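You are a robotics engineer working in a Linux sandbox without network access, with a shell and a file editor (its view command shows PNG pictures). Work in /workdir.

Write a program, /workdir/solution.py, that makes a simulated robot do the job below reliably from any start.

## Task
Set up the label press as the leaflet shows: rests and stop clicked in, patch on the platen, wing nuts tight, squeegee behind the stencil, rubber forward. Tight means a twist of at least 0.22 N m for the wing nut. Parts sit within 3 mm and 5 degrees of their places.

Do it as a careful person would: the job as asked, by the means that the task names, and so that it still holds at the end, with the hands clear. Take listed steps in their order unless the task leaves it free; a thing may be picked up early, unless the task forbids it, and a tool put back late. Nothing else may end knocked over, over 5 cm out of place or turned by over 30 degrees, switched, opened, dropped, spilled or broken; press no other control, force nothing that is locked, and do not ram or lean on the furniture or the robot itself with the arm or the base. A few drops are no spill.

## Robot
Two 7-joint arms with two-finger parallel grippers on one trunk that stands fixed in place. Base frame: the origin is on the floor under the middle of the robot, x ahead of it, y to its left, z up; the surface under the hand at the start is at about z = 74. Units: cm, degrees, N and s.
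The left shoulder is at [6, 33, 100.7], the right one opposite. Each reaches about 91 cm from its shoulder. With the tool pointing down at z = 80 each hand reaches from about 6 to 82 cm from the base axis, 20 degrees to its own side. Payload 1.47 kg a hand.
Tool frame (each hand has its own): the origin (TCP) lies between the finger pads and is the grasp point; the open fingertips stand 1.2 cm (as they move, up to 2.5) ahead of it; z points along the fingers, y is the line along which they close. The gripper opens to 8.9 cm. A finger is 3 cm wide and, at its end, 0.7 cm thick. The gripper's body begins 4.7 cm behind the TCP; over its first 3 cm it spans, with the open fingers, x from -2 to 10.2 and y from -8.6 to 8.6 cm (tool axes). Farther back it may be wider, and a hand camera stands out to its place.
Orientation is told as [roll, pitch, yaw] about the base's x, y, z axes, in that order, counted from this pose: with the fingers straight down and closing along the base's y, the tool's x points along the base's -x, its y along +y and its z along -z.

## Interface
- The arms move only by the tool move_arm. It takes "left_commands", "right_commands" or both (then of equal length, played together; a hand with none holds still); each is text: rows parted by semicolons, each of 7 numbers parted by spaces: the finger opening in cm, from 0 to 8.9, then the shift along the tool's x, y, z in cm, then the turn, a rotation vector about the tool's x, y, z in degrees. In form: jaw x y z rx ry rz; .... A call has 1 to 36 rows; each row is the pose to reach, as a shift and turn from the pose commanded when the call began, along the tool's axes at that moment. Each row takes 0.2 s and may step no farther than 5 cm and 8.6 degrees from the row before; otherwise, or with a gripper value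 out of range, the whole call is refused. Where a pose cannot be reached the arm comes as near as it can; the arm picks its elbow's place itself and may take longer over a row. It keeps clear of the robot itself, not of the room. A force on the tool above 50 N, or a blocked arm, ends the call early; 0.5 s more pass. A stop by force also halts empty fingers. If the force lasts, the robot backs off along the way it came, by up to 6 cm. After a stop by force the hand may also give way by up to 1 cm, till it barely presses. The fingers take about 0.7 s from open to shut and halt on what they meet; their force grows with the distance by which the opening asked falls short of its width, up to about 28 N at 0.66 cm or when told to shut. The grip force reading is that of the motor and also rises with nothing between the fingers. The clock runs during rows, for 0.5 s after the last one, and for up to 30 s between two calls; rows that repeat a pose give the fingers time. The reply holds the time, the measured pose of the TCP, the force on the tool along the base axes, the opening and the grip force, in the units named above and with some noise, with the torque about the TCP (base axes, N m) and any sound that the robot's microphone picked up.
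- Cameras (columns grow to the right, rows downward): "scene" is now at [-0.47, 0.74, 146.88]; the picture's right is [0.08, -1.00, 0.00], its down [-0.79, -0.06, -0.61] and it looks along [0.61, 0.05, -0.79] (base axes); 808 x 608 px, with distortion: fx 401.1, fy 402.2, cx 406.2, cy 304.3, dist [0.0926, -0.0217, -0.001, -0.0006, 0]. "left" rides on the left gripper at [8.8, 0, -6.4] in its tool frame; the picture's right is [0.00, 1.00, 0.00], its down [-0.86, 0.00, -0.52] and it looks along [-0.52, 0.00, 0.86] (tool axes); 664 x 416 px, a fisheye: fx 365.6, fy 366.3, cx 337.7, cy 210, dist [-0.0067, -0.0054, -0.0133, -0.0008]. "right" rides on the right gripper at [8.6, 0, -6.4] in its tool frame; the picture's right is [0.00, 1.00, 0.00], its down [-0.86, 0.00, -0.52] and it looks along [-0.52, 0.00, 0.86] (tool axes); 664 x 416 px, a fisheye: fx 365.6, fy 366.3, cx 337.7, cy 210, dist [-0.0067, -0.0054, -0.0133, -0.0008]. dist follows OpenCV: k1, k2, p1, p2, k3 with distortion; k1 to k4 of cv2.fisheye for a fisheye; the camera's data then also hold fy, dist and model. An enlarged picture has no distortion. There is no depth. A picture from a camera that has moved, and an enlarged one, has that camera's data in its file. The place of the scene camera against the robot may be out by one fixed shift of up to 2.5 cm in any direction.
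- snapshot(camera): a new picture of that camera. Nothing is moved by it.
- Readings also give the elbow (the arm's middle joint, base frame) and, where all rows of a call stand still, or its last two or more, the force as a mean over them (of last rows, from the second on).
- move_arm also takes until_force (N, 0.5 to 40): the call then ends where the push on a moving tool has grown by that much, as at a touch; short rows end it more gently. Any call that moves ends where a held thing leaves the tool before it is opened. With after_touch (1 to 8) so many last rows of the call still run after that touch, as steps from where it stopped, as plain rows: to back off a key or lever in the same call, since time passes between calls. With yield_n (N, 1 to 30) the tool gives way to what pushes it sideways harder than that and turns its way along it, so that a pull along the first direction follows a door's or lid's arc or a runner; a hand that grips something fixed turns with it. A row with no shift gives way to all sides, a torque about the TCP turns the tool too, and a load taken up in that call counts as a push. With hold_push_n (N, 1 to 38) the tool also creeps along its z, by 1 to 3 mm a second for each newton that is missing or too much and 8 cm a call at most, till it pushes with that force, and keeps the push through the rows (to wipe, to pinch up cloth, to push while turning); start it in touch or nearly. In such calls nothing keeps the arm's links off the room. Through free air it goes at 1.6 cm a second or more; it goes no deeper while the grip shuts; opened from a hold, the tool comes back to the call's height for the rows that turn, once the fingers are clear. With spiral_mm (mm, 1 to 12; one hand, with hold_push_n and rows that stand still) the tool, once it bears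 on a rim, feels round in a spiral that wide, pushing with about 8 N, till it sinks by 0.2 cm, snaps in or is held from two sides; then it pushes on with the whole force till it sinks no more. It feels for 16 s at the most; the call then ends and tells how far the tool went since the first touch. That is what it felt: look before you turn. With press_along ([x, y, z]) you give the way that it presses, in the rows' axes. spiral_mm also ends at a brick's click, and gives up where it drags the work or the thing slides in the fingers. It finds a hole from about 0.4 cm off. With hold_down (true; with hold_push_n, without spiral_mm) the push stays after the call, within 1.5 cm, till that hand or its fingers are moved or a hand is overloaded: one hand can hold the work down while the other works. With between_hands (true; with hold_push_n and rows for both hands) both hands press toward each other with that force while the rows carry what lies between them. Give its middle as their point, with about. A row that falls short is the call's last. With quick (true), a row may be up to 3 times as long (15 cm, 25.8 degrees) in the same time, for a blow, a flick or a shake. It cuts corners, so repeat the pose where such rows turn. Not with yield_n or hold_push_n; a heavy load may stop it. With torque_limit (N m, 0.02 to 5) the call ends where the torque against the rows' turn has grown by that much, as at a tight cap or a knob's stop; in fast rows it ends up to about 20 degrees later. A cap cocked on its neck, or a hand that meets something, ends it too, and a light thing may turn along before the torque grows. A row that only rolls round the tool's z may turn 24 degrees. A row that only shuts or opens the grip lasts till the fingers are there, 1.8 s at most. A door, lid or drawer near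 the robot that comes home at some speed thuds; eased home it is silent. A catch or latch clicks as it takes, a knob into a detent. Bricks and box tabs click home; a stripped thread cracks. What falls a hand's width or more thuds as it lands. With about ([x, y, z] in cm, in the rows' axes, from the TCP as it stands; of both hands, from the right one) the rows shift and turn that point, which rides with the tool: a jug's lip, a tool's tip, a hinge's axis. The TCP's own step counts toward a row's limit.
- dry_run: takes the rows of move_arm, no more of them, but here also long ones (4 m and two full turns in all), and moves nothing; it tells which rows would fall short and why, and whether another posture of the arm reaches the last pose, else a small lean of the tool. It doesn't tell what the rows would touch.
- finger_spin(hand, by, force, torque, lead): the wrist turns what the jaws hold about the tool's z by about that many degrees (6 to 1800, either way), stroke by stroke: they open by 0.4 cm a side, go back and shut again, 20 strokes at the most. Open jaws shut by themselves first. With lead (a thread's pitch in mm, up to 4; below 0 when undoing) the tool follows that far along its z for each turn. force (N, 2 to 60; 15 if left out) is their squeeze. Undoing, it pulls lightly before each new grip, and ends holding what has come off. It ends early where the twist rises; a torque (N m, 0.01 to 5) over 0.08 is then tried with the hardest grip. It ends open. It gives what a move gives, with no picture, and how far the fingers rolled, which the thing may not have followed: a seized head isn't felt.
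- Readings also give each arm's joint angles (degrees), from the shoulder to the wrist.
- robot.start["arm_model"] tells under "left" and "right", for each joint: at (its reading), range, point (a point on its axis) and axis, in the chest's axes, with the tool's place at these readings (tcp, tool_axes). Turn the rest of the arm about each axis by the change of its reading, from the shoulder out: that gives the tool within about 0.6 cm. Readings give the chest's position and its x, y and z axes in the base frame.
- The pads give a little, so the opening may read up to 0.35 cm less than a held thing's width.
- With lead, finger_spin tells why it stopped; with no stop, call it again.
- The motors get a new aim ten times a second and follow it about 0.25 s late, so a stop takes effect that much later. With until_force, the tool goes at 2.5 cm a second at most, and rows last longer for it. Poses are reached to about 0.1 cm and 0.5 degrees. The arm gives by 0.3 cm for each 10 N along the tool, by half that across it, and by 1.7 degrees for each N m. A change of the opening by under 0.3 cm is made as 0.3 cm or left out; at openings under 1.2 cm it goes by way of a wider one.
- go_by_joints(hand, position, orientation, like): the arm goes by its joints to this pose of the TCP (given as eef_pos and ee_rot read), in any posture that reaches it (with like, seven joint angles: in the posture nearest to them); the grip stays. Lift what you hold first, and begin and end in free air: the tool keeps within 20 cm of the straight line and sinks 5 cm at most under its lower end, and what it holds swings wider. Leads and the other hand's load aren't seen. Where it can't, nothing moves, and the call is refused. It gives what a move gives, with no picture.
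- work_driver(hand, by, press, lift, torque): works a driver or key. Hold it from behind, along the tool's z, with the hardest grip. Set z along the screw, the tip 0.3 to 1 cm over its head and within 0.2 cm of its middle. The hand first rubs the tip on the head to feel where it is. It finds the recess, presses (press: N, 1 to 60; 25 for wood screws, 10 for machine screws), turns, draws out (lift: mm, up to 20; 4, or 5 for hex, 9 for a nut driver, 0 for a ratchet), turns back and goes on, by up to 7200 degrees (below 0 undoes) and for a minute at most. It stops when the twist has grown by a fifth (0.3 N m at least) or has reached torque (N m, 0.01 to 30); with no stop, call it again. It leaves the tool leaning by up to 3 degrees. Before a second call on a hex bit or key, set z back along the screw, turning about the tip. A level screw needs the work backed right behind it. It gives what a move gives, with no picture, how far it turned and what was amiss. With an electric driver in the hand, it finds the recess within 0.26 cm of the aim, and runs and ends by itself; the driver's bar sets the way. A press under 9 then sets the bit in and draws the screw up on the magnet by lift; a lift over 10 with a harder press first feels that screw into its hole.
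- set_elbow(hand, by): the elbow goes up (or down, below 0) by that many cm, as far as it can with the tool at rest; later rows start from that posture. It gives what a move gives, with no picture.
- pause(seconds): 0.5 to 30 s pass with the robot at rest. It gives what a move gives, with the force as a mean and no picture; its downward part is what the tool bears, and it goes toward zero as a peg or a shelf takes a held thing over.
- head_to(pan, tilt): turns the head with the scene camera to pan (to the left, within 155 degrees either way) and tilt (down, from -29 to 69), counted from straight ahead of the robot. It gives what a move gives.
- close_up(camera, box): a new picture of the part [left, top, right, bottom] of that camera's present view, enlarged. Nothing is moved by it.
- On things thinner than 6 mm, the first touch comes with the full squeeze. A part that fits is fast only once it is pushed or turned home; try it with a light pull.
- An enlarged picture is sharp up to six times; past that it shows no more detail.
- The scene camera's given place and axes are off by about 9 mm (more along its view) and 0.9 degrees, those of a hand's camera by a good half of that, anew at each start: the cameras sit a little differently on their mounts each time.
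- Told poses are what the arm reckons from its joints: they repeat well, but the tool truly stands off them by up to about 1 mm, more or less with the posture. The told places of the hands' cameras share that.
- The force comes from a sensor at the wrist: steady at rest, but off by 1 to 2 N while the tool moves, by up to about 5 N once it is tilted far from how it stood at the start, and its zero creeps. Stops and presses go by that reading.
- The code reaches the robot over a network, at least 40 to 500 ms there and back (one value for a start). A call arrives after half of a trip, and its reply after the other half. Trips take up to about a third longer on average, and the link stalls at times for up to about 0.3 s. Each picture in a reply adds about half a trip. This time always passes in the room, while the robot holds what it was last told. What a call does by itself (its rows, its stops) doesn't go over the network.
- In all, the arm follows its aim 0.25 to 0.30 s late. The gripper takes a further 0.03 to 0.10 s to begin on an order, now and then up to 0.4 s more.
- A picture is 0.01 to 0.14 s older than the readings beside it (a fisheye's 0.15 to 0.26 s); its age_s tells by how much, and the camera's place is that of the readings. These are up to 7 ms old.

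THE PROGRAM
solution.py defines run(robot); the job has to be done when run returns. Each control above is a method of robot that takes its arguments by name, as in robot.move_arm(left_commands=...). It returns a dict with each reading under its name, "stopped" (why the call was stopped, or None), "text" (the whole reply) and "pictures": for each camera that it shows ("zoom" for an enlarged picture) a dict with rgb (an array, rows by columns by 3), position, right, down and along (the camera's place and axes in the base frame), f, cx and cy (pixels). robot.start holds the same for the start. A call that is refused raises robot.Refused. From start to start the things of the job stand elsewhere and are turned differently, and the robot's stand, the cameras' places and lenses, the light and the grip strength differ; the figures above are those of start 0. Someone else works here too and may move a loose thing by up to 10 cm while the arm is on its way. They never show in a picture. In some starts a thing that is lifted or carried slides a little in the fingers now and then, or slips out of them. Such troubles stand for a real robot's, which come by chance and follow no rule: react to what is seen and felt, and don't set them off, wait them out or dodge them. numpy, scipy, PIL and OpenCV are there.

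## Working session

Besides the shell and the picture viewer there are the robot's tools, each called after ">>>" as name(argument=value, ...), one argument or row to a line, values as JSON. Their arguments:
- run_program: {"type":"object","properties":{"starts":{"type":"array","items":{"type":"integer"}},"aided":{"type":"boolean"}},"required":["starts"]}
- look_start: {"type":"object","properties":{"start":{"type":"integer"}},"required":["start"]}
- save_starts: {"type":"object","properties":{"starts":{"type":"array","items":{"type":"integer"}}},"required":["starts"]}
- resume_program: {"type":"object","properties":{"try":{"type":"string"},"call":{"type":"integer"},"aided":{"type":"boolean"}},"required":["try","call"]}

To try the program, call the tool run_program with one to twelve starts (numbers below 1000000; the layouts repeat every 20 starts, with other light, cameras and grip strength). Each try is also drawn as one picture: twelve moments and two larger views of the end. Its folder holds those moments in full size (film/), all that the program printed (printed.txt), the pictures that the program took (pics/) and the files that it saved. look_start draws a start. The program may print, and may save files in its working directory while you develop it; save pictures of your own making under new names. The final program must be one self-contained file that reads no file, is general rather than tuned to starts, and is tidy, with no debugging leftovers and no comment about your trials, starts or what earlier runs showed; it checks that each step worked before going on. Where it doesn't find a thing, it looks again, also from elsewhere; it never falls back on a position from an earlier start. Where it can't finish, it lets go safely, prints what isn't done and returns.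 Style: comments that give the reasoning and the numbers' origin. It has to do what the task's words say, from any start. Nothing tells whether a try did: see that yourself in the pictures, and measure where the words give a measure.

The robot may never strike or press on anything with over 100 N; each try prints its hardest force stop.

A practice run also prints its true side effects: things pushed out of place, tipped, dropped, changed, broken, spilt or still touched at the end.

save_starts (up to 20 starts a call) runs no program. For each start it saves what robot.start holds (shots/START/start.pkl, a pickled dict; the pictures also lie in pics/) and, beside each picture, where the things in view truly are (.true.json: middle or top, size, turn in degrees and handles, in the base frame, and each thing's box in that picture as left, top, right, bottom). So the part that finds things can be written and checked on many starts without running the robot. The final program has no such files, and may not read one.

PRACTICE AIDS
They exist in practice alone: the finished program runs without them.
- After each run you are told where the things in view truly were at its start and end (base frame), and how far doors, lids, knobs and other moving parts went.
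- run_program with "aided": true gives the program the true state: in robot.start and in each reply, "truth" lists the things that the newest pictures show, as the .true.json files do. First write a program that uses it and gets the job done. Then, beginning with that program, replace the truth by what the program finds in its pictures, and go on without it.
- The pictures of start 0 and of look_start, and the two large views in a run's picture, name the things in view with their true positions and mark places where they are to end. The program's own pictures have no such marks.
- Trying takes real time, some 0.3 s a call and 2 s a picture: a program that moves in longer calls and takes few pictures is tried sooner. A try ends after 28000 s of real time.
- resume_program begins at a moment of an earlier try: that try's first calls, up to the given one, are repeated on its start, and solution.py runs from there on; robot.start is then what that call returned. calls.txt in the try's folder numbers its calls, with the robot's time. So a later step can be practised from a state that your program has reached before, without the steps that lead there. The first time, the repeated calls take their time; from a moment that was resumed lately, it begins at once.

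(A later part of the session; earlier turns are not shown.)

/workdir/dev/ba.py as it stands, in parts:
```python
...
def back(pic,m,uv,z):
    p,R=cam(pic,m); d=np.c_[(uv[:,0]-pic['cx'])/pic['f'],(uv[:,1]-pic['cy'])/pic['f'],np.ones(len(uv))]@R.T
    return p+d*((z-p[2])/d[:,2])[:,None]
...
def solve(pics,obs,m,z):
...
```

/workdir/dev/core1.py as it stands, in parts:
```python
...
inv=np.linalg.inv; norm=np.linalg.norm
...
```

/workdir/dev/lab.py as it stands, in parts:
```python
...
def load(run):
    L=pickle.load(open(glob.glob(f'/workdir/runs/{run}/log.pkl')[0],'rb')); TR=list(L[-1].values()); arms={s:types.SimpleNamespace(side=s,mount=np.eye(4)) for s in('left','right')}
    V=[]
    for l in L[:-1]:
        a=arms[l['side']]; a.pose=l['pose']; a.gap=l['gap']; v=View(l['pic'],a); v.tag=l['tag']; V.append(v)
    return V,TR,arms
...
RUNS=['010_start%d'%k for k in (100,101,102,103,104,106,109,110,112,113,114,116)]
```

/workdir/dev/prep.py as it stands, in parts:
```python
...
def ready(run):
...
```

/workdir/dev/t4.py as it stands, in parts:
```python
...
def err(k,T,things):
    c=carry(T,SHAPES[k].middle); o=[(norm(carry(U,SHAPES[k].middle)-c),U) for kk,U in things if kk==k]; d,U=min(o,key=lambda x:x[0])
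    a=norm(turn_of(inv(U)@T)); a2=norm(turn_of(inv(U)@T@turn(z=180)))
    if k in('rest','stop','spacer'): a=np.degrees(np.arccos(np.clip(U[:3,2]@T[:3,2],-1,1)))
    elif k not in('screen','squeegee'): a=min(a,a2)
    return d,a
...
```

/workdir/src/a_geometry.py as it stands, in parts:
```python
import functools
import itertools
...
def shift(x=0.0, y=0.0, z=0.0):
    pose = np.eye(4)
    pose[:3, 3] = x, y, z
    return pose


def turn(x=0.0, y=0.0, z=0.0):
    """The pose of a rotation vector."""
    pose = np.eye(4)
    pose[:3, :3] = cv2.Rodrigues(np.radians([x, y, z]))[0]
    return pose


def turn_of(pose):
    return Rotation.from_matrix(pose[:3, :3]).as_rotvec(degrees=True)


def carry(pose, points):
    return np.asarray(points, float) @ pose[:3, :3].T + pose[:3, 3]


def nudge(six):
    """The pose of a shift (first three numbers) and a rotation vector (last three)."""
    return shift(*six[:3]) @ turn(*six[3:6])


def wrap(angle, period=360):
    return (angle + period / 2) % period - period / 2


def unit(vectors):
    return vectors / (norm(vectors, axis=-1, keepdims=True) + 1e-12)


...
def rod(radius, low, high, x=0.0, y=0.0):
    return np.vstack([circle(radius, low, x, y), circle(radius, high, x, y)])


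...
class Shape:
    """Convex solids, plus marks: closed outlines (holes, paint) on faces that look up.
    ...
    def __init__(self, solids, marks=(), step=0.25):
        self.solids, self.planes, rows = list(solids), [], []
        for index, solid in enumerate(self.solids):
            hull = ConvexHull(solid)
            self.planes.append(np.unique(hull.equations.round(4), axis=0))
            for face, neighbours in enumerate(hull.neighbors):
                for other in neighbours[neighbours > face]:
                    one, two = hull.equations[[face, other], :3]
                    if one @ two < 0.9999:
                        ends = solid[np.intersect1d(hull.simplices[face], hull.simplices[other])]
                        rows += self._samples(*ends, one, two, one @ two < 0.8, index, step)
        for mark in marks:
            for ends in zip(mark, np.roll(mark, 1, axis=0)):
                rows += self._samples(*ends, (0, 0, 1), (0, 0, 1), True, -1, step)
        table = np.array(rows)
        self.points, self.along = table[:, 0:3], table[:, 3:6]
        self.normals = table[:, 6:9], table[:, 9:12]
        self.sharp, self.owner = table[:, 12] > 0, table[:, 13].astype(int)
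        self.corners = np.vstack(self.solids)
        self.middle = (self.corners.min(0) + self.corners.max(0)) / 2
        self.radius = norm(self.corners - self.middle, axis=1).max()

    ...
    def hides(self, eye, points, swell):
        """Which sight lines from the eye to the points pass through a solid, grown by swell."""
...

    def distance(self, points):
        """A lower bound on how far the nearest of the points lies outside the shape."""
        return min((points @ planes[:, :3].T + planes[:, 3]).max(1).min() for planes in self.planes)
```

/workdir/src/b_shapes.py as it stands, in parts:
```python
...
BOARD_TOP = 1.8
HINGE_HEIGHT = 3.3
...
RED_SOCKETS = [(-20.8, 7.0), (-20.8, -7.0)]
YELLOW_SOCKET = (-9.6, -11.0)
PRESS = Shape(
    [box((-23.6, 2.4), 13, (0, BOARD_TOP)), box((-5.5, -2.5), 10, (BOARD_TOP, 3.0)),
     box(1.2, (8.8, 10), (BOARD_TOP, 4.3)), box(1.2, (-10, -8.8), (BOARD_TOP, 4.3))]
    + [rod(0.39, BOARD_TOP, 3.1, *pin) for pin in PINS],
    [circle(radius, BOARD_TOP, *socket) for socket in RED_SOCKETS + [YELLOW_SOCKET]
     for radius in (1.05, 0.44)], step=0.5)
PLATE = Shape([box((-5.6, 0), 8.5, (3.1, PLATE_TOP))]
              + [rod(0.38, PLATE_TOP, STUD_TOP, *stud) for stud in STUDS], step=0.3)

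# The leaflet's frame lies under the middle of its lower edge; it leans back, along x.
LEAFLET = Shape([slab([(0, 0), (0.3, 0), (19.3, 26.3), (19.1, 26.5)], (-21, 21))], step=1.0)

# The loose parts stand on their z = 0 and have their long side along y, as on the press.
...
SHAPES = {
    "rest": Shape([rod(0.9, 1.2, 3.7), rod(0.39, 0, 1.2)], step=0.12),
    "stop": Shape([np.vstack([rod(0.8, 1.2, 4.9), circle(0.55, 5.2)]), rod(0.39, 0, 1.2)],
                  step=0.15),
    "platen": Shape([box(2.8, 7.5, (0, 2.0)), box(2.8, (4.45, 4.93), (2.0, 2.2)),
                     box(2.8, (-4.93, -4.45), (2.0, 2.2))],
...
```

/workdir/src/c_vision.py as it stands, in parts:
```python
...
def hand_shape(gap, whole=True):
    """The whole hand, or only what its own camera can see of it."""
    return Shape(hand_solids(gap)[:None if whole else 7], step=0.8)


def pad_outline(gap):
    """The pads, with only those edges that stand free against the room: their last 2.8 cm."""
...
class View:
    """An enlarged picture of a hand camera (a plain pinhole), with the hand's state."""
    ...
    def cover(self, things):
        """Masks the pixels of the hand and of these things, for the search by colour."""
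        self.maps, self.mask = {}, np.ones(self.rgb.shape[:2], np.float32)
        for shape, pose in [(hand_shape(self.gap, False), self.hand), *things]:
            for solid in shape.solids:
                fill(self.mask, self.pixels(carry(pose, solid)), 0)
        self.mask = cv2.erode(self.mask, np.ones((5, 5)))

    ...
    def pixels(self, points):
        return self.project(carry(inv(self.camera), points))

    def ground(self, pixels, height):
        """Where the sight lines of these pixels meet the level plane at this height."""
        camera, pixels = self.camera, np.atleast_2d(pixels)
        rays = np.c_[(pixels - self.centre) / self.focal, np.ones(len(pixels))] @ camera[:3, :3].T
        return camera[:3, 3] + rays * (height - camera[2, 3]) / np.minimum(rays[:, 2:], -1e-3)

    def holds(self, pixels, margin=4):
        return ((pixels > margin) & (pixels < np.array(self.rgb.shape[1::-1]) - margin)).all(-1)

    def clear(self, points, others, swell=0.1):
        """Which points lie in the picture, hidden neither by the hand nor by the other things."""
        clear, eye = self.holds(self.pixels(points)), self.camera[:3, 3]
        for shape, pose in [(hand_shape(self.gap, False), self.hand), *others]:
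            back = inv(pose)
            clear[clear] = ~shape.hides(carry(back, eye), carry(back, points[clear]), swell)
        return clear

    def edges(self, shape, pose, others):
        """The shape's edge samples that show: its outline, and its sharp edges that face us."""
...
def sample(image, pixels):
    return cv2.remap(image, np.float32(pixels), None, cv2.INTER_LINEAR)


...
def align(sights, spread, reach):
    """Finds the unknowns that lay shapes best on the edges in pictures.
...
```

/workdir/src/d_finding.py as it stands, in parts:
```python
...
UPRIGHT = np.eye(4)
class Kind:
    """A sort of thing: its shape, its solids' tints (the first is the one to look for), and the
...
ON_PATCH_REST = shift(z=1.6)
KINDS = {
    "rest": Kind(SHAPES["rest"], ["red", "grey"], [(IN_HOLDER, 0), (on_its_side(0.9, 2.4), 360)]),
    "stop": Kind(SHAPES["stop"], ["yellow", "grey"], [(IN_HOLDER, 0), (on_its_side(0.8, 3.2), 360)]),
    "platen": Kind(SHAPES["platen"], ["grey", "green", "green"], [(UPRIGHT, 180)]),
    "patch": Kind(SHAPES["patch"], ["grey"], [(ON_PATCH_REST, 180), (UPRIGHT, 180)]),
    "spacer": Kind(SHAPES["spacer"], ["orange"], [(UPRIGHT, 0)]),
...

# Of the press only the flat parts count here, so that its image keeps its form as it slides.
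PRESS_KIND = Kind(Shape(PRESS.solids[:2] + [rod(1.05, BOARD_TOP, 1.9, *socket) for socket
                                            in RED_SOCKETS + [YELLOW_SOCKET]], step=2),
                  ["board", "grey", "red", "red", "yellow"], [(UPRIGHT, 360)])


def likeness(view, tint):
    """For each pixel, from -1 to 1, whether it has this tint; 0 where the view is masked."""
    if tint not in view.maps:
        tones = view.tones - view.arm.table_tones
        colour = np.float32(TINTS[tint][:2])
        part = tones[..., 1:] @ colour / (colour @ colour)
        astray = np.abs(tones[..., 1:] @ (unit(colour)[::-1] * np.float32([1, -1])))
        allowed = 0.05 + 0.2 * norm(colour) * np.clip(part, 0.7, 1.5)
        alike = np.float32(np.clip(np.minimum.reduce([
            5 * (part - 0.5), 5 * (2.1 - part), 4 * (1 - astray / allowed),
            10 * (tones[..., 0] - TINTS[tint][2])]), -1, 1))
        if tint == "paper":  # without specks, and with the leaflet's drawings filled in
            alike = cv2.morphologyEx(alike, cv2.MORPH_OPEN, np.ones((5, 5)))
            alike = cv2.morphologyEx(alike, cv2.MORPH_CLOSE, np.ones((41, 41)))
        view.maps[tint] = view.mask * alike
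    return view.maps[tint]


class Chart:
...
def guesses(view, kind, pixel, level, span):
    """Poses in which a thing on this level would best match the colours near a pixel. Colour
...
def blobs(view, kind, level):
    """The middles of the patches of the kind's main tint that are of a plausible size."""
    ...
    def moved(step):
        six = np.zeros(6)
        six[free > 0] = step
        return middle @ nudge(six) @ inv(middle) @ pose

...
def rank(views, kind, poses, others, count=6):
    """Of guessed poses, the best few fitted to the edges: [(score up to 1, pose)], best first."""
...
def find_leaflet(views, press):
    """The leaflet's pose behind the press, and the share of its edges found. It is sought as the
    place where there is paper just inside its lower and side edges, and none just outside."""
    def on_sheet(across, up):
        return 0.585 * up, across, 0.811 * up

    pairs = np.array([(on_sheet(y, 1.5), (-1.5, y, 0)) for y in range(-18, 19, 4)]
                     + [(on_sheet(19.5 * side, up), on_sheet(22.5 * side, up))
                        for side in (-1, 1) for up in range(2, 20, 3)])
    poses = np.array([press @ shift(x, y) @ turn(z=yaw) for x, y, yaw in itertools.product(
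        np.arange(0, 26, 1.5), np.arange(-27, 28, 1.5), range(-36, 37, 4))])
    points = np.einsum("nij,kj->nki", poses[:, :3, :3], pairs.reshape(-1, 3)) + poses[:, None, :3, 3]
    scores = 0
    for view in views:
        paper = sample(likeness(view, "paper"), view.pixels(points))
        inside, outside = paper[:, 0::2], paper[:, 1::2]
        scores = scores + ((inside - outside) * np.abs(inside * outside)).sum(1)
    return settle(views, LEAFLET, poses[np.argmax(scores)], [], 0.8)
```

View /tmp/m0.png

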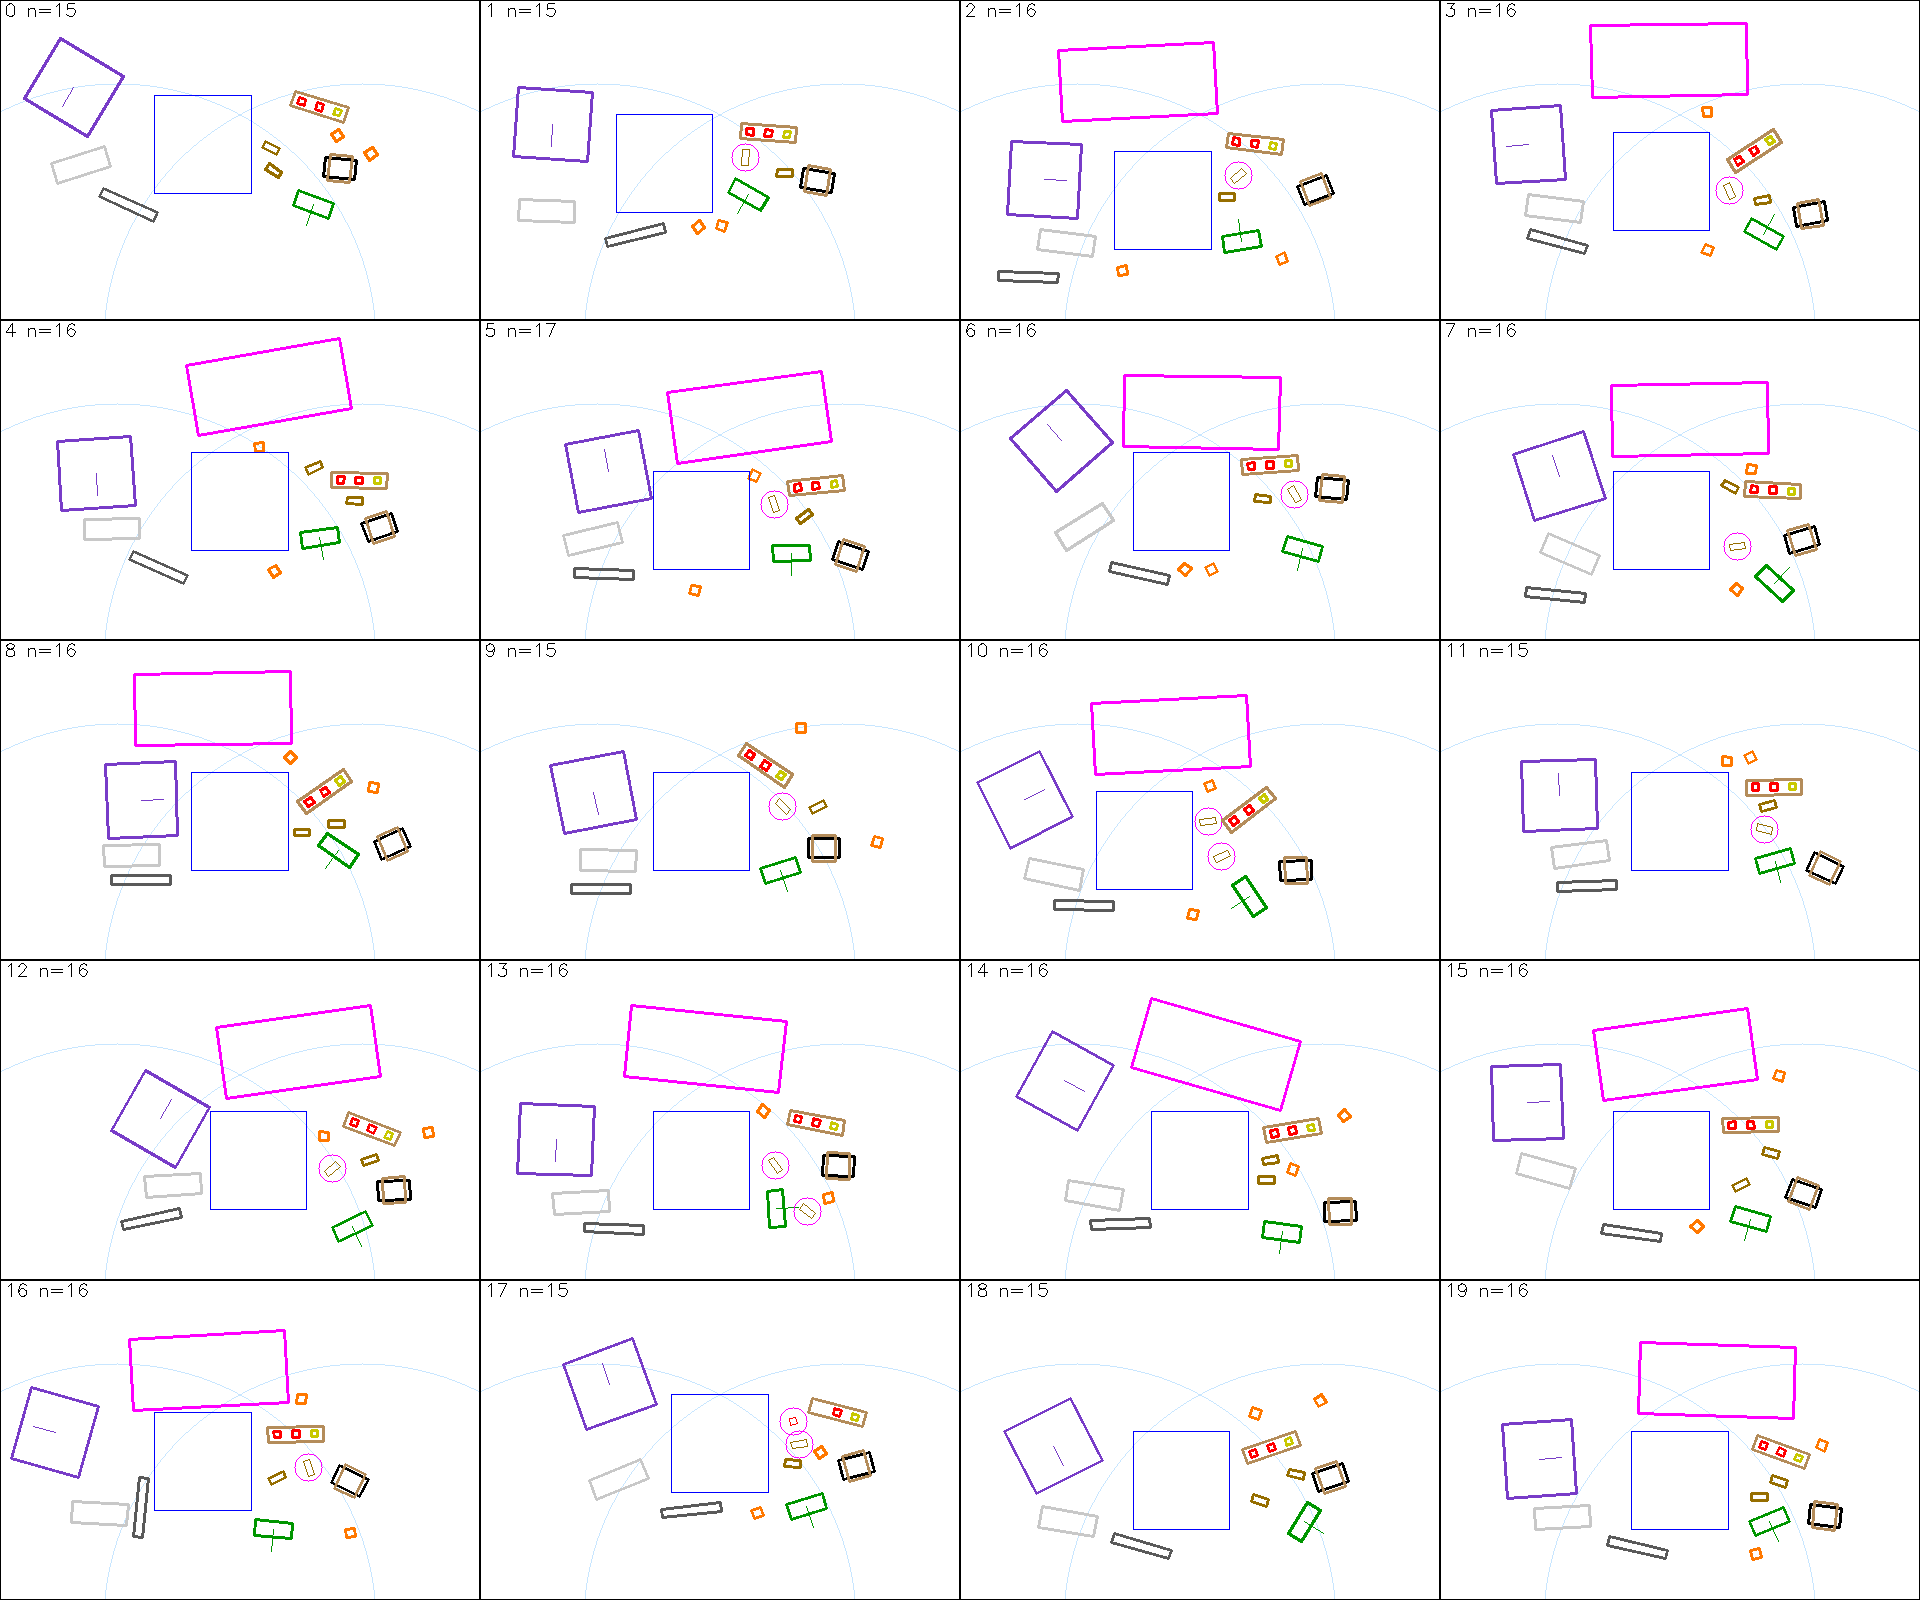

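```bash
cd /workdir; cat > src/e_arm.py <<'E'


# ---------------------------------------------------------------------------------------------
# An arm
# ---------------------------------------------------------------------------------------------

OPEN = 8.9
DOWN = turn(y=180)  # the tool with its fingers straight down and its camera toward the robot
EYE, GAZE = np.array([8.6, 0, -6.4]), np.array([-0.518, 0, 0.855])  # the camera, in tool axes


class Trouble(Exception):
    """A step went otherwise than planned; the text says what was seen or felt."""


def between(start, goal, stride=4.0):
    """Poses along the straight way to the goal, within the limits of a row (5 cm, 8.6 degrees)."""
    way, spin = goal[:3, 3] - start[:3, 3], turn_of(inv(start) @ goal)
    count = int(max(norm(way) / stride, norm(spin) / 6.5)) + 1
    return [shift(*way * part) @ start @ turn(*spin * part) for part in np.arange(1, count + 1) / count]


class Arm:
    def __init__(self, robot, side):
        self.robot, self.side, self.sign = robot, side, 1 if side == "right" else -1
        self.model = {key: np.array(value) for key, value in robot.start["arm_model"][side].items()}
        self.chest = shift(*robot.start["chest position"])
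        self.shoulder = carry(self.chest, self.model["point"][0])
        self.limits = (self.model["range"] + (8, -8)).T
        self.mount = np.eye(4)  # how the camera truly sits against its told pose
        self.press = self.table_tones = None  # the press's pose and the table's colour, to this arm
        self.jaw = OPEN  # the opening asked
        self.load = self.grip = None  # the thing held, and its pose in the tool's frame
        self.read(robot.start)

    def read(self, reply):
        self.reply = reply
        self.pose = shift(*reply[self.side + "_eef_pos"])
        self.pose[:3, :3] = Rotation.from_euler("xyz", reply[self.side + "_ee_rot"], True).as_matrix()
        self.pose = self.pose @ DOWN
        self.joints = np.array(reply[self.side + "_joint angles"])
        self.gap = reply[self.side + "_finger_gap"]
        self.force = np.array(reply[self.side + "_contact_force"])
        self.torque = np.array(reply[self.side + "_wrist_torque"])

    def call(self, control, **arguments):
        """Runs a control of the robot; returns why it stopped early, or None."""
        self.read(getattr(self.robot, control)(**arguments))
        return self.reply["stopped"]

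    def rows(self, steps, **options):
        """Runs rows, each a shift and a rotation vector in the tool's axes."""
        text = "; ".join(" ".join(f"{value:.3f}" for value in (self.jaw, *step)) for step in steps)
        return self.call("move_arm", **{self.side + "_commands": text}, **options)

    def play(self, poses, **options):
        """Moves through poses. They are counted from the measured pose, so that each call also
        makes up for what the last one fell short. Twenty rows keep a call's turn well under 180."""
        for first in range(0, len(poses), 20):
            steps = [inv(self.pose) @ pose for pose in poses[first:first + 20]]
            stopped = self.rows([(*step[:3, 3], *turn_of(step)) for step in steps], **options)
            if stopped:
                return stopped
        return None

    def move(self, goal, stride=4.0, **options):
        return self.play(between(self.pose, goal, stride), **options)

    def home_in(self, goal):
        """Goes to a near pose exactly: the joints stick, and stop up to 1 mm short at first."""
        for _ in range(5):
            miss = inv(self.pose) @ goal
            if norm(miss[:2, 3]) < 0.03 and abs(miss[2, 3]) < 0.05 and norm(turn_of(miss)) < 0.3:
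                break
            self.play(between(self.pose, goal, 1.0) + [goal])

    def set_jaw(self, opening):
        self.jaw = min(opening, OPEN)
        self.rows([np.zeros(6)] * 2)

    def look(self, half=220):
        """A picture of the middle of the camera's field, 2 * half of its pixels wide."""
        self.call("pause", seconds=0.5)  # a picture is up to 0.26 s older than its readings
        column, row = 338, 210
        box_ = [column - half, max(row - half, 0), column + half, min(row + half, 416)]
        return View(self.robot.close_up(camera=self.side, box=box_)["pictures"]["zoom"], self)

    def chain(self, joints):
        """The tool's pose at these joint angles, and each joint's point and axis."""
        pose, points, axes = self.chest, [], []
        for axis, point, angle in zip(self.model["axis"], self.model["point"], joints - self.model["at"]):
            points.append(carry(pose, point))
            axes.append(pose[:3, :3] @ axis)
            hinge = turn(*axis * angle)
            hinge[:3, 3] = point - hinge[:3, :3] @ point
            pose = pose @ hinge
        tool = shift(*self.model["tcp"])
        tool[:3, :3] = self.model["tool_axes"].T
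        return pose @ tool, np.array(points), np.array(axes)

    def azimuth(self, point):
        return np.degrees(np.arctan2(point[1] - self.shoulder[1], point[0] - self.shoulder[0]))

    def posture(self, goal, seed=None):
        """Joint angles that reach the pose, or None. Damped least squares, by default from the
        plain posture with the elbow up in the upright plane through the wrist."""
        if seed is None:
            azimuth, upright = self.azimuth(carry(goal, (0, 0, -20))), goal @ DOWN
            yaw = np.degrees(np.arctan2(upright[1, 0] - upright[0, 1], upright[0, 0] + upright[1, 1]))
            seed = (self.sign * azimuth, 5, 0, 105, 0, 75, wrap(self.sign * (azimuth - yaw) - 180))
        joints = np.array(seed, float)
        for _ in range(40):
            joints = np.clip(joints, *self.limits)
            pose, points, axes = self.chain(joints)
            miss = np.r_[goal[:3, 3] - pose[:3, 3], 20 * np.radians(turn_of(goal @ inv(pose)))]
            if norm(miss) < 0.02:
                return joints
            slopes = np.vstack([np.cross(axes, pose[:3, 3] - points).T, 20 * axes.T])
            for _ in range(2):  # the second time without the joints that are at their limits
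                step = np.degrees(slopes.T @ np.linalg.solve(slopes @ slopes.T + np.eye(6), miss))
                slopes[:, np.where(step < 0, joints <= self.limits[0], joints >= self.limits[1])] = 0
            joints = joints + step * 20 / max(20, *np.abs(step))
        return None

    def sweep(self, start, goal):
        """The tool's poses as all joints turn evenly from one pose to the other, or None. Unlike
        the straight way, it never winds the wrist past its limit."""
        first, last = self.posture(start, self.joints), self.posture(goal)
        if first is None or last is None:
            return None
        poses = [self.chain(joints)[0] for joints in np.linspace(first, last, 9)]
        count = max(len(between(*pair, 0.5)) for pair in zip(poses, poses[1:]))
        count = max(count, int(max(norm(turn_of(inv(one) @ two)) for one, two
                                   in zip(poses, poses[1:])) * 8 / 6)) + 1
        return [self.chain(joints)[0] for joints in np.linspace(first, last, count + 1)]

    def resume_posture(self):
        """Rows let the elbow drift, which costs reach and wrist range; this brings it back."""
        joints = self.posture(self.pose)
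        if joints is not None and np.abs(joints - self.joints).max() > 12:
            angles = Rotation.from_matrix((self.pose @ DOWN)[:3, :3]).as_euler("xyz", True)
            with contextlib.suppress(self.robot.Refused):
                self.call("go_by_joints", hand=self.side, position=self.pose[:3, 3].tolist(),
                          orientation=angles.tolist(), like=joints.tolist())

    def upright(self, point, twist):
        """The tool pointing down at a point, with the camera turned by twist from the shoulder's
        side; the wrist allows twists from about 15 to 345."""
        return shift(*point) @ turn(z=self.azimuth(point) - self.sign * twist) @ DOWN

    def aimed(self, point, distance, twist, pitch):
        """The tool's pose from which the camera looks at a point; pitch steepens its gaze."""
        return self.upright(point, twist) @ turn(y=pitch) @ shift(*-(EYE + distance * GAZE))
E
sed -i 's/^import functools/import contextlib\nimport functools/' src/a_geometry.py
python - <<'E'
import numpy as np,cv2
print(cv2.Rodrigues(np.radians([0,180.,0]))[0].round(6))
E
grep -n "true\|handles" -m3 shots/0/pics/000_scene.true.json | head -c 1500
```

```text
[[-1.  0.  0.]
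 [ 0.  1.  0.]
 [-0.  0. -1.]]
1:{"time_s": 0.0, "things": [{"name": "white platen", "centre": [53.9, 43.0, 75.1], "size": [15.0, 5.6, 2.2], "yaw": -72.0, "tilt": 0, "foot_top_z": [74.0, 76.1], "box": [201, 284, 277, 320]}, {"name": "black patch", "centre": [52.9, -27.0, 75.8], "size": [8.5, 5.2, 0.5], "yaw": -96.0, "tilt": 0, "foot_top_z": [75.6, 76.1], "box": [540, 312, 583, 339]}, {"name": "orange spacer", "centre": [56.9, -35.4, 74.4], "size": [2.4, 2.4, 0.8], "yaw": -55.0, "tilt": 0, "foot_top_z": [74.0, 74.8], "box": [590, 311, 603, 322]}, {"name": "orange spacer", "centre": [61.9, -26.4, 74.4], "size": [2.4, 2.4, 0.8], "yaw": 126.0, "tilt": 0, "foot_top_z": [74.0, 74.8], "box": [544, 292, 556, 302]}, {"name": "violet label screen", "centre": [74.9, 44.9, 74.9], "size": [20.0, 18.8, 1.8], "yaw": 59.0, "tilt": 0, "foot_top_z": [74.0, 75.8], "box": [201, 199, 294, 279]}, {"name": "clamp bar", "centre": [43.1, 30.1, 74.5], "size": [16.0, 2.4, 1.0], "yaw": 66.0, "tilt": 0, "foot_top_z": [74.0, 75.0], "box": [250, 328, 322, 370]}, {"name": "label squeegee", "centre": [43.2, -19.9, 74.8], "size": [10.0, 4.2, 1.6], "yaw": 70.0, "tilt": 0, "foot_top_z": [74.0, 75.6], "box": [504, 347, 560, 384]}, {"name": "red screen rest", "centre": [71.1, -16.7, 76.6], "size": [1.8, 1.8, 3.7], "yaw": -107.0, "tilt": 0, "foot_top_z": [74.8, 78.5], "box": [502, 250, 512, 263]}, {"name": "red screen rest", "centre": [69.6, -21.5, 76.6], "size": [1.8, 1.8, 3.7], "yaw": -107.0, "tilt": 0, "foot_top_z": [74.8, 78.5], "box": [523
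```

```bash
cd /workdir; python - <<'E'
s=open('src/e_arm.py').read()
a=s.index("def between"); b=s.index("class Arm")
s=s[:a]+'''def rows_needed(start, goal, stride=4.0):
    """The way's length in rows, kept well within a row's limits of 5 cm and 8.6 degrees."""
    step = inv(start) @ goal
    return max(norm(step[:3, 3]) / stride, norm(turn_of(step)) / 6.5)


def between(start, goal, stride=4.0):
    """Poses along the straight way to the goal."""
    way, spin = goal[:3, 3] - start[:3, 3], turn_of(inv(start) @ goal)
    parts = np.linspace(0, 1, int(rows_needed(start, goal, stride)) + 2)[1:]
    return [shift(*way * part) @ start @ turn(*spin * part) for part in parts]


'''+s[b:]
a=s.index("        count = max(len(between"); b=s.index("    def resume_posture")
s=s[:a]+'''        count = int(8 * max(map(rows_needed, poses, poses[1:]))) + 2
        return [self.chain(joints)[0] for joints in np.linspace(first, last, count)]

'''+s[b:]
open('src/e_arm.py','w').write(s)

s=open('src/a_geometry.py').read()
a=s.index("    def distance")
s=s[:a]+'''    def distance(self, points, cap=3.0):
        """A lower bound on how far the nearest of the points lies outside the shape, up to cap."""
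        points = points[norm(points - self.middle, axis=1) < self.radius + cap]
        for solid, planes in zip(self.solids, self.planes if len(points) else []):
            near = points[((points > solid.min(0) - cap) & (points < solid.max(0) + cap)).all(1)]
            if len(near):
                cap = min(cap, (near @ planes[:, :3].T + planes[:, 3]).max(1).min())
        return cap


def room_between(shape, pose, other, other_pose, cap):
    """The distance between two shapes, up to cap, from each one's edges to the other's faces."""
    relative = inv(other_pose) @ pose
    if norm(carry(relative, shape.middle) - other.middle) > shape.radius + other.radius + cap:
        return cap
    cap = other.distance(carry(relative, shape.probes), cap)
    return shape.distance(carry(inv(relative), other.probes), cap)


def lowest(shape, pose):
    return carry(pose, shape.corners)[:, 2].min()
'''
s=s.replace("        self.middle = (self","        self.probes = np.vstack([self.corners, self.points])\n        self.middle = (self")
open('src/a_geometry.py','w').write(s)

s=open('src/b_shapes.py').read()
s=s.replace('''

# The leaflet's frame''','''


def hinged(angle):
    """The hinge plate's pose in the press's frame when it is raised by this angle."""
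    return shift(z=HINGE_HEIGHT) @ turn(y=angle) @ shift(z=-HINGE_HEIGHT)


# The leaflet's frame''')
open('src/b_shapes.py','w').write(s)
E
cat > src/f_bench.py <<'E'


# ---------------------------------------------------------------------------------------------
# The bench: what stands where, and how the hands get round it
# ---------------------------------------------------------------------------------------------

class Thing:
    def __init__(self, name, pose):
        self.name, self.shape, self.pose = name, SHAPES[name], pose
        self.placed = False

    @property
    def middle(self):
        return carry(self.pose, self.shape.middle)


class Bench:
    def __init__(self, robot):
        self.arms = [Arm(robot, "right"), Arm(robot, "left")]
        self.level = 74.0  # the table's height as the task gives it, until it is measured
        self.press = self.leaflet = None
        self.plate_angle = 70.0  # as the leaflet's first picture has it, until it is measured
        self.things = []

    def obstacles(self, but=None):
        """(shape, pose) of all that is known to stand on the table."""
        held = [arm.load for arm in self.arms]
        found = [(thing.shape, thing.pose) for thing in self.things if thing not in [but, *held]]
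        if self.press is not None:
            found += [(PRESS, self.press), (PLATE, self.press @ hinged(self.plate_angle))]
        return found + ([] if self.leaflet is None else [(LEAFLET, self.leaflet)])

    def room(self, shape, pose, but=None, cap=3.0):
        """How much room a shape at this pose has, up to cap."""
        cap = min(cap, lowest(shape, pose) - self.level)
        for other in self.obstacles(but):
            cap = room_between(shape, pose, *other, cap)
        return cap

    @staticmethod
    def bodies(arm, pose):
        """The shapes that go with the tool at this pose: the hand and what it holds."""
        hand = [(hand_shape(round(arm.gap, 1)), pose)]
        return hand + ([(arm.load.shape, pose @ arm.grip)] if arm.load else [])

    def tool_room(self, arm, pose):
        return min(self.room(*body) for body in self.bodies(arm, pose))

    def route(self, arm, goal):
        """Two runs of poses that lead to the goal: up and across with 2 cm of room, and down.

        The lowest way is taken, so that what slips out falls least; 4.5 cm clears any loose part
        that someone has moved. Failing that, the hand also draws back toward the shoulder, which
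        lets it rise higher and keeps it off the leaflet.
        """
        def aloft(pose, height, retreat):
            rise = self.level + height - min(lowest(*body) for body in self.bodies(arm, pose))
            back = retreat * unit((arm.shoulder - pose[:3, 3])[:2])
            return shift(*back, max(rise, 0)) @ pose

        def is_clear(poses, needed):
            return all(self.tool_room(arm, pose) >= needed for pose in poses)

        leaving, arriving = [min(self.tool_room(arm, pose), 2.0) - 0.3 for pose in (arm.pose, goal)]
        for retreats in ((0, 0), (0, 8), (8, 0), (8, 8), (18, 18)):
            for height in (4.5, 8, 12, 17):
                start, end = aloft(arm.pose, height, retreats[0]), aloft(goal, height, retreats[1])
                across = is_clear([start, end], 2.0) and arm.sweep(start, end)
                if (across and is_clear(across, 2.0)
                        and is_clear(between(arm.pose, start, 1.5), leaving)
                        and is_clear(between(end, goal, 1.5), arriving)):
                    return between(arm.pose, start) + across[1:]
        raise Trouble(f"the {arm.side} hand has no clear way to {goal[:3, 3].round()}")

    def travel(self, arm, goal):
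        """Brings a hand to the goal, after getting the other one out of the way."""
        for other in self.arms:
            if other is not arm:
                self.park(other)
        self.go(arm, goal)

    def go(self, arm, goal):
        stopped = arm.play(self.route(arm, goal))
        if not stopped:
            arm.resume_posture()
            stopped = arm.move(goal)
        if stopped or rows_needed(arm.pose, goal, 1.0) > 1:
            raise Trouble(f"the {arm.side} hand did not get to {goal[:3, 3].round()}: {stopped}")

    def park(self, arm):
        """Beside its shoulder, 26 cm over the table, a hand is clear of the work and the other."""
        place = arm.upright((28, -42 * arm.sign, self.level + 26), 25)
        if rows_needed(arm.pose, place) > 1:
            self.go(arm, place)

    def lookouts(self, arm, point, distance, twists):
        """Poses that the arm reaches, with room, and from which its camera sees the point."""
        for twist in twists:
            for pitch in (8, -8, -22):
                pose = arm.aimed(point, distance, twist, pitch)
                screens = [(shape, inv(place)) for shape, place in self.obstacles()
                           if shape in (LEAFLET, PLATE)]
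                if (not any(shape.hides(carry(back, carry(pose, EYE)), carry(back, [point]), 0.5)[0]
                            for shape, back in screens)
                        and self.room(hand_shape(OPEN), pose) >= 3 and arm.posture(pose) is not None):
                    yield pose
                    break

    def look_from(self, arm, pose, half=220):
        if arm.jaw < OPEN:
            arm.set_jaw(OPEN)
        self.travel(arm, pose)
        return arm.look(half)

    def inspect(self, point, distance, count=2, arm=None):
        """Pictures of a point from different sides, taken by the nearer arm unless one is given."""
        arm = arm or min(self.arms, key=lambda arm: norm(arm.shoulder - point))
        poses = self.lookouts(arm, point, distance, (25, 115, 205, 295, 70, 335))
        return [self.look_from(arm, pose) for pose in itertools.islice(poses, count)]
E
cat > src/g_survey.py <<'E'


# ---------------------------------------------------------------------------------------------
# Taking stock of the table
# ---------------------------------------------------------------------------------------------

STOCK = {"rest": 2, "stop": 1, "platen": 1, "patch": 1, "spacer": 2, "screen": 1, "bar": 1,
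         "nut": 2, "squeegee": 1}

# Places (x, outward y, twist) 32 cm over the table, above the leaflet's top. From the first three
# each hand sees its half of what the arms can reach; the others are for looking again.
OVERVIEW = [(40, 6, 50), (40, 32, 15), (58, 28, 15)]
SECOND_LOOK = [(58, 8, 70), (45, 42, 300), (55, 25, 120), (42, 15, 190)]

SURE = 0.55  # true matches score from 0.6 up, chance ones under this


def overview(bench, places):
    views = []
    for arm in bench.arms:
        for x, y, twist in places:
            pose = arm.upright((x, -y * arm.sign, bench.level + 32), twist)
            if arm.posture(pose) is not None:
                views.append(bench.look_from(arm, pose, 272))
    return views


def table_tones(views, level):
    """The table's colour: the median over the strip of it that lies before the robot."""
    grid = np.array(list(itertools.product(range(30, 60), range(-45, 45), [level])))
    return np.median(np.vstack([sample(view.tones, view.pixels(grid[view.clear(grid, [])])[None])[0]
                                for view in views]), axis=0)


def find_press(views, level):
    """The press's rough pose, sought within 25 cm of the middle of both arms' reach, or None."""
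    middle = np.array([48, 0, level + BOARD_TOP])
    poses = [pose for view in views if view.holds(view.pixels(middle))
             for pose in guesses(view, PRESS_KIND, view.pixels(middle), level, 25)]
    ranked = rank(views, PRESS_KIND, poses, [], 3)
    return ranked[0][1] if ranked and ranked[0][0] > 0.4 else None


def calibrate(bench, arm, views):
    """Finds how the camera sits on the hand, and where the press is, to about half a millimetre.

    Seen from four sides, the press must come out in one place, and the pads must lie where the
    tool's frame has them; the spreads are the errors that the task gives for the cameras.
    """
    pads, press = pad_outline(round(arm.gap, 1)), bench.press
    for reach in (0.6, 0.1):
        def press_at(unknowns):
            return press @ nudge([*unknowns[6:9], 0, 0, unknowns[9]])

        def sight(view, shape, pose_at, others):
            return view, shape, lambda u: inv(view.camera @ nudge(u[:6])) @ pose_at(u), others

        plate = [(PLATE, press @ hinged(bench.plate_angle))]
        unknowns, share = align([sight(view, PRESS, press_at, plate) for view in views]
                                + [sight(view, pads, lambda _, hand=view.hand: hand, None)
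                                   for view in views], [0.6] * 3 + [0.7] * 3 + [1, 1, 1, 2], reach)
        arm.mount, press = arm.mount @ nudge(unknowns[:6]), press_at(unknowns)
    if share < 0.35:
        raise Trouble(f"the press's edges don't fit the {arm.side} hand's pictures")
    arm.press = bench.press = press


def measure_plate(bench, views):
    """The hinge plate's angle: of fits from several first guesses, the one with most edges."""
    def fit(guess):
        (change,), share = align(
            [(view, PLATE, lambda u, back=inv(view.camera) @ view.arm.press: back @ hinged(guess + u[0]),
              [(PRESS, view.arm.press)]) for view in views], [10], 0.3)
        return share, guess + change

    bench.plate_angle = max(fit(guess) for guess in range(0, 100, 12))[1]


def take_stock(bench):
    """Finds the press, the leaflet and every part, and calibrates both hand cameras."""
    views = overview(bench, OVERVIEW)
    for arm in bench.arms:
        arm.table_tones = table_tones([view for view in views if view.arm is arm], bench.level)
    bench.press = find_press(views, bench.level)
    if bench.press is None:
        views += overview(bench, SECOND_LOOK)
        bench.press = find_press(views, bench.level)
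    if bench.press is None:
        raise Trouble("the press is not to be seen")
    bench.leaflet = find_leaflet(views, bench.press)

    close = []
    for arm in bench.arms[::-1]:
        close += bench.inspect(carry(bench.press, (-14, 0, BOARD_TOP)), 27, 4, arm)
        calibrate(bench, arm, [view for view in views + close if view.arm is arm])
    bench.level = np.mean([arm.press[2, 3] for arm in bench.arms])
    bench.leaflet = find_leaflet(views, bench.press)
    measure_plate(bench, close)
    enter_finds(bench, views + close, [*STOCK, "holder"])
    for name in STOCK:
        complete(bench, name)


def missing(bench, name):
    return STOCK.get(name, 1) - sum(thing.name == name for thing in bench.things)


def support(bench, point):
    """The height of the highest surface of the table, the press or its parts under a point."""
    tops = [bench.level]
    for shape, pose in [(PRESS, bench.press)] + [(thing.shape, thing.pose)
                                                 for thing in bench.things if thing.placed]:
        local = carry(inv(pose), point)[:2]
        tops += [pose[2, 3] + solid[:, 2].max() for solid in shape.solids
                 if (solid[:, :2].min(0) < local).all() and (local < solid[:, :2].max(0)).all()]
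    return max(tops)


def levels_under(bench, view, pixel):
    """The levels on which a thing seen at this pixel could rest: the table, and the surfaces of
    the press that its sight line meets."""
    heights = bench.level + np.arange(0, 9, 0.25)
    tops = [support(bench, view.ground(pixel, height + 0.5)[0]) for height in heights]
    return {bench.level} | {top for top, height in zip(tops, heights) if abs(top - height) <= 0.13}


def is_vacant(bench, shape, pose):
    """Whether a find lies within the arms' range, and not where another thing is known to be."""
    middle = carry(pose, shape.middle)
    cores = np.array([carry(pose, solid.mean(0)) for solid in shape.solids])
    return (15 < middle[0] < 95 and abs(middle[1]) < 75
            and all(other.distance(carry(inv(place), cores)) > 0.05
                    and shape.distance(carry(inv(pose) @ place, [other.solids[0].mean(0)])) > 0.05
                    for other, place in bench.obstacles()))


def finds(bench, views, name):
    """[(score, pose)] of things of this name that the views show and that aren't known yet."""
    kind = KINDS[name]
    lookalikes = [(LEAFLET, bench.leaflet), (SOCKETS, bench.press)] + [
        (thing.shape, thing.pose) for thing in bench.things
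        if thing.placed and KINDS[thing.name].tints[0] == kind.tints[0]]
    poses = []
    for view in views:
        view.cover(lookalikes)
        poses += [pose for pixel in blobs(view, kind, bench.level)
                  for level in levels_under(bench, view, pixel)
                  for pose in guesses(view, kind, pixel, level, 1 + kind.shape.radius / 2)
                  if is_vacant(bench, kind.shape, pose)
                  and abs(support(bench, carry(pose, kind.shape.middle)) - level) < 0.2]
    return rank(views, kind, poses, bench.obstacles(), 4 + 2 * STOCK.get(name, 1))


def enter_finds(bench, views, names):
    """Enters the missing things of these names, surest first: one spot holds only one thing."""
    found = [(score, name, pose) for name in names for score, pose in finds(bench, views, name)]
    for score, name, pose in sorted(found, key=lambda find: -find[0]):
        if score > SURE and missing(bench, name) and is_vacant(bench, SHAPES[name], pose):
            bench.things.append(Thing(name, pose))
            if name == "patch" and abs(pose[2, 3] - bench.level - ON_PATCH_REST[2, 3]) < 0.1:
                bench.things = [thing for thing in bench.things if thing.name != "patch rest"]
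                bench.things.append(Thing("patch rest", pose @ inv(ON_PATCH_REST)))


def complete(bench, name):
    """Looks for what is missing of this name: over the whole table, and then from elsewhere."""
    views = []
    for places in (OVERVIEW, SECOND_LOOK):
        if missing(bench, name):
            views += overview(bench, places)
            enter_finds(bench, views, [name])
    if missing(bench, name):
        raise Trouble(f"a {name} is not to be seen")
E
python - <<'E'
s=open('/workdir/src/d_finding.py').read()
a=s.index("# Of the press only"); b=s.index("def likeness")
s=s[:a]+'''# Of the press only the flat parts count here, so that its image keeps its form as it slides.
SOCKETS = Shape([rod(1.05, BOARD_TOP, 1.9, *socket) for socket in RED_SOCKETS + [YELLOW_SOCKET]])
PRESS_KIND = Kind(Shape(PRESS.solids[:2] + SOCKETS.solids, step=2),
                  ["board", "grey", "red", "red", "yellow"], [(UPRIGHT, 360)])


'''+s[b:]
s=s.replace("""behind the press, and the share of its edges found. It is sought as the
    place where there is paper just inside its lower and side edges, and none just outside.""","""behind the press: the place where there is paper just inside its lower
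    and side edges, and none just outside.""").replace("[], 0.8)\n","[], 0.8)[0]\n")
open('/workdir/src/d_finding.py','w').write(s)
E
cd dev; sed -i 's/\[a-d\]_/[a-h]_/' lab.py
cat > t7.py <<'E'
from t4 import *
class FakeRobot:
    start=pickle.load(open('/workdir/shots/0/start.pkl','rb'))
for run in (['009_start17']+RUNS)[int(sys.argv[1]):int(sys.argv[2])]:
    V,things,arms,leaf=ready(run); t=time.time(); b=Bench(FakeRobot); b.arms=list(arms.values())
    for a in b.arms: a.mount=np.eye(4); a.load=None; a.gap=8.9
    S=[v for v in V if v.tag=='survey']; C=[v for v in V if v.tag=='press']
    for a in b.arms: a.table_tones=table_tones([v for v in S if v.arm is a],74)
    b.press=find_press(S,74); b.leaflet=find_leaflet(S,b.press); T=[time.time()-t]
    for a in b.arms: calibrate(b,a,[v for v in S+C if v.arm is a])
    b.level=np.mean([a.press[2,3] for a in b.arms]); b.leaflet=find_leaflet(S,b.press); T+=[time.time()-t]
    measure_plate(b,C); T+=[time.time()-t]
    enter_finds(b,S+C,[*STOCK,'holder']); T+=[time.time()-t]
    E=[(th.name,*err(th.name,th.pose,things)) for th in b.things]
    print(run,b.press[:3,3],round(b.plate_angle,1),np.array(T),'missing',[n for n in [*STOCK,'holder'] if missing(b,n)],'bad',[(n,round(float(d),1),int(a)) for n,d,a in E if d>.4 or a>5],flush=True)
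E
(python t7.py 0 7 > /tmp/a.txt 2>&1 & python t7.py 7 13 > /tmp/b.txt 2>&1; wait); cat /tmp/a.txt /tmp/b.txt
```

```text
009_start17 [64.52 -0.07 74.  ] 71.2 [ 2.95  6.03  9.75 70.33] missing ['rest', 'stop'] bad []
010_start100 [69.67 10.02 74.05] 70.7 [ 3.45  6.46  8.37 56.95] missing ['rest', 'stop'] bad []
010_start101 [64.59 14.9  74.03] 70.6 [ 3.68  6.76  8.88 58.43] missing ['rest', 'stop'] bad []
010_start102 [54.55  9.95 74.06] 70.9 [ 3.61  6.37  8.38 55.89] missing ['rest', 'stop'] bad []
010_start103 [59.6   5.02 74.07] 70.7 [ 3.19  6.19  8.34 56.95] missing ['rest', 'stop'] bad []
010_start104 [59.55 -0.2  73.98] 70.8 [ 2.77  5.46  7.68 58.58] missing ['rest', 'stop', 'spacer'] bad []
010_start106 [59.61  5.06 74.05] 70.7 [ 3.43  6.31  8.48 57.69] missing ['rest', 'stop'] bad []
010_start109 [59.58  4.95 74.04] 70.7 [ 3.18  5.32  6.77 59.66] missing ['rest', 'stop'] bad []
010_start110 [54.53 15.05 74.09] 70.7 [ 3.39  6.24  8.28 61.88] missing ['rest', 'stop'] bad []
010_start112 [54.47 -4.77 74.05] 70.7 [ 3.55  6.49  8.57 62.46] missing ['rest', 'stop'] bad []
010_start113 [54.52  4.85 73.97] 70.7 [ 2.78  5.54  7.69 56.43] missing ['rest', 'stop'] bad []
010_start114 [54.37 -0.04 73.86] 70.8 [ 3.67  6.42  8.68 60.1 ] missing ['rest', 'stop'] bad []
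010_start116 [59.59  9.98 74.06] 70.7 [ 3.08  5.63  7.07 57.43] missing ['rest', 'stop'] bad []
```

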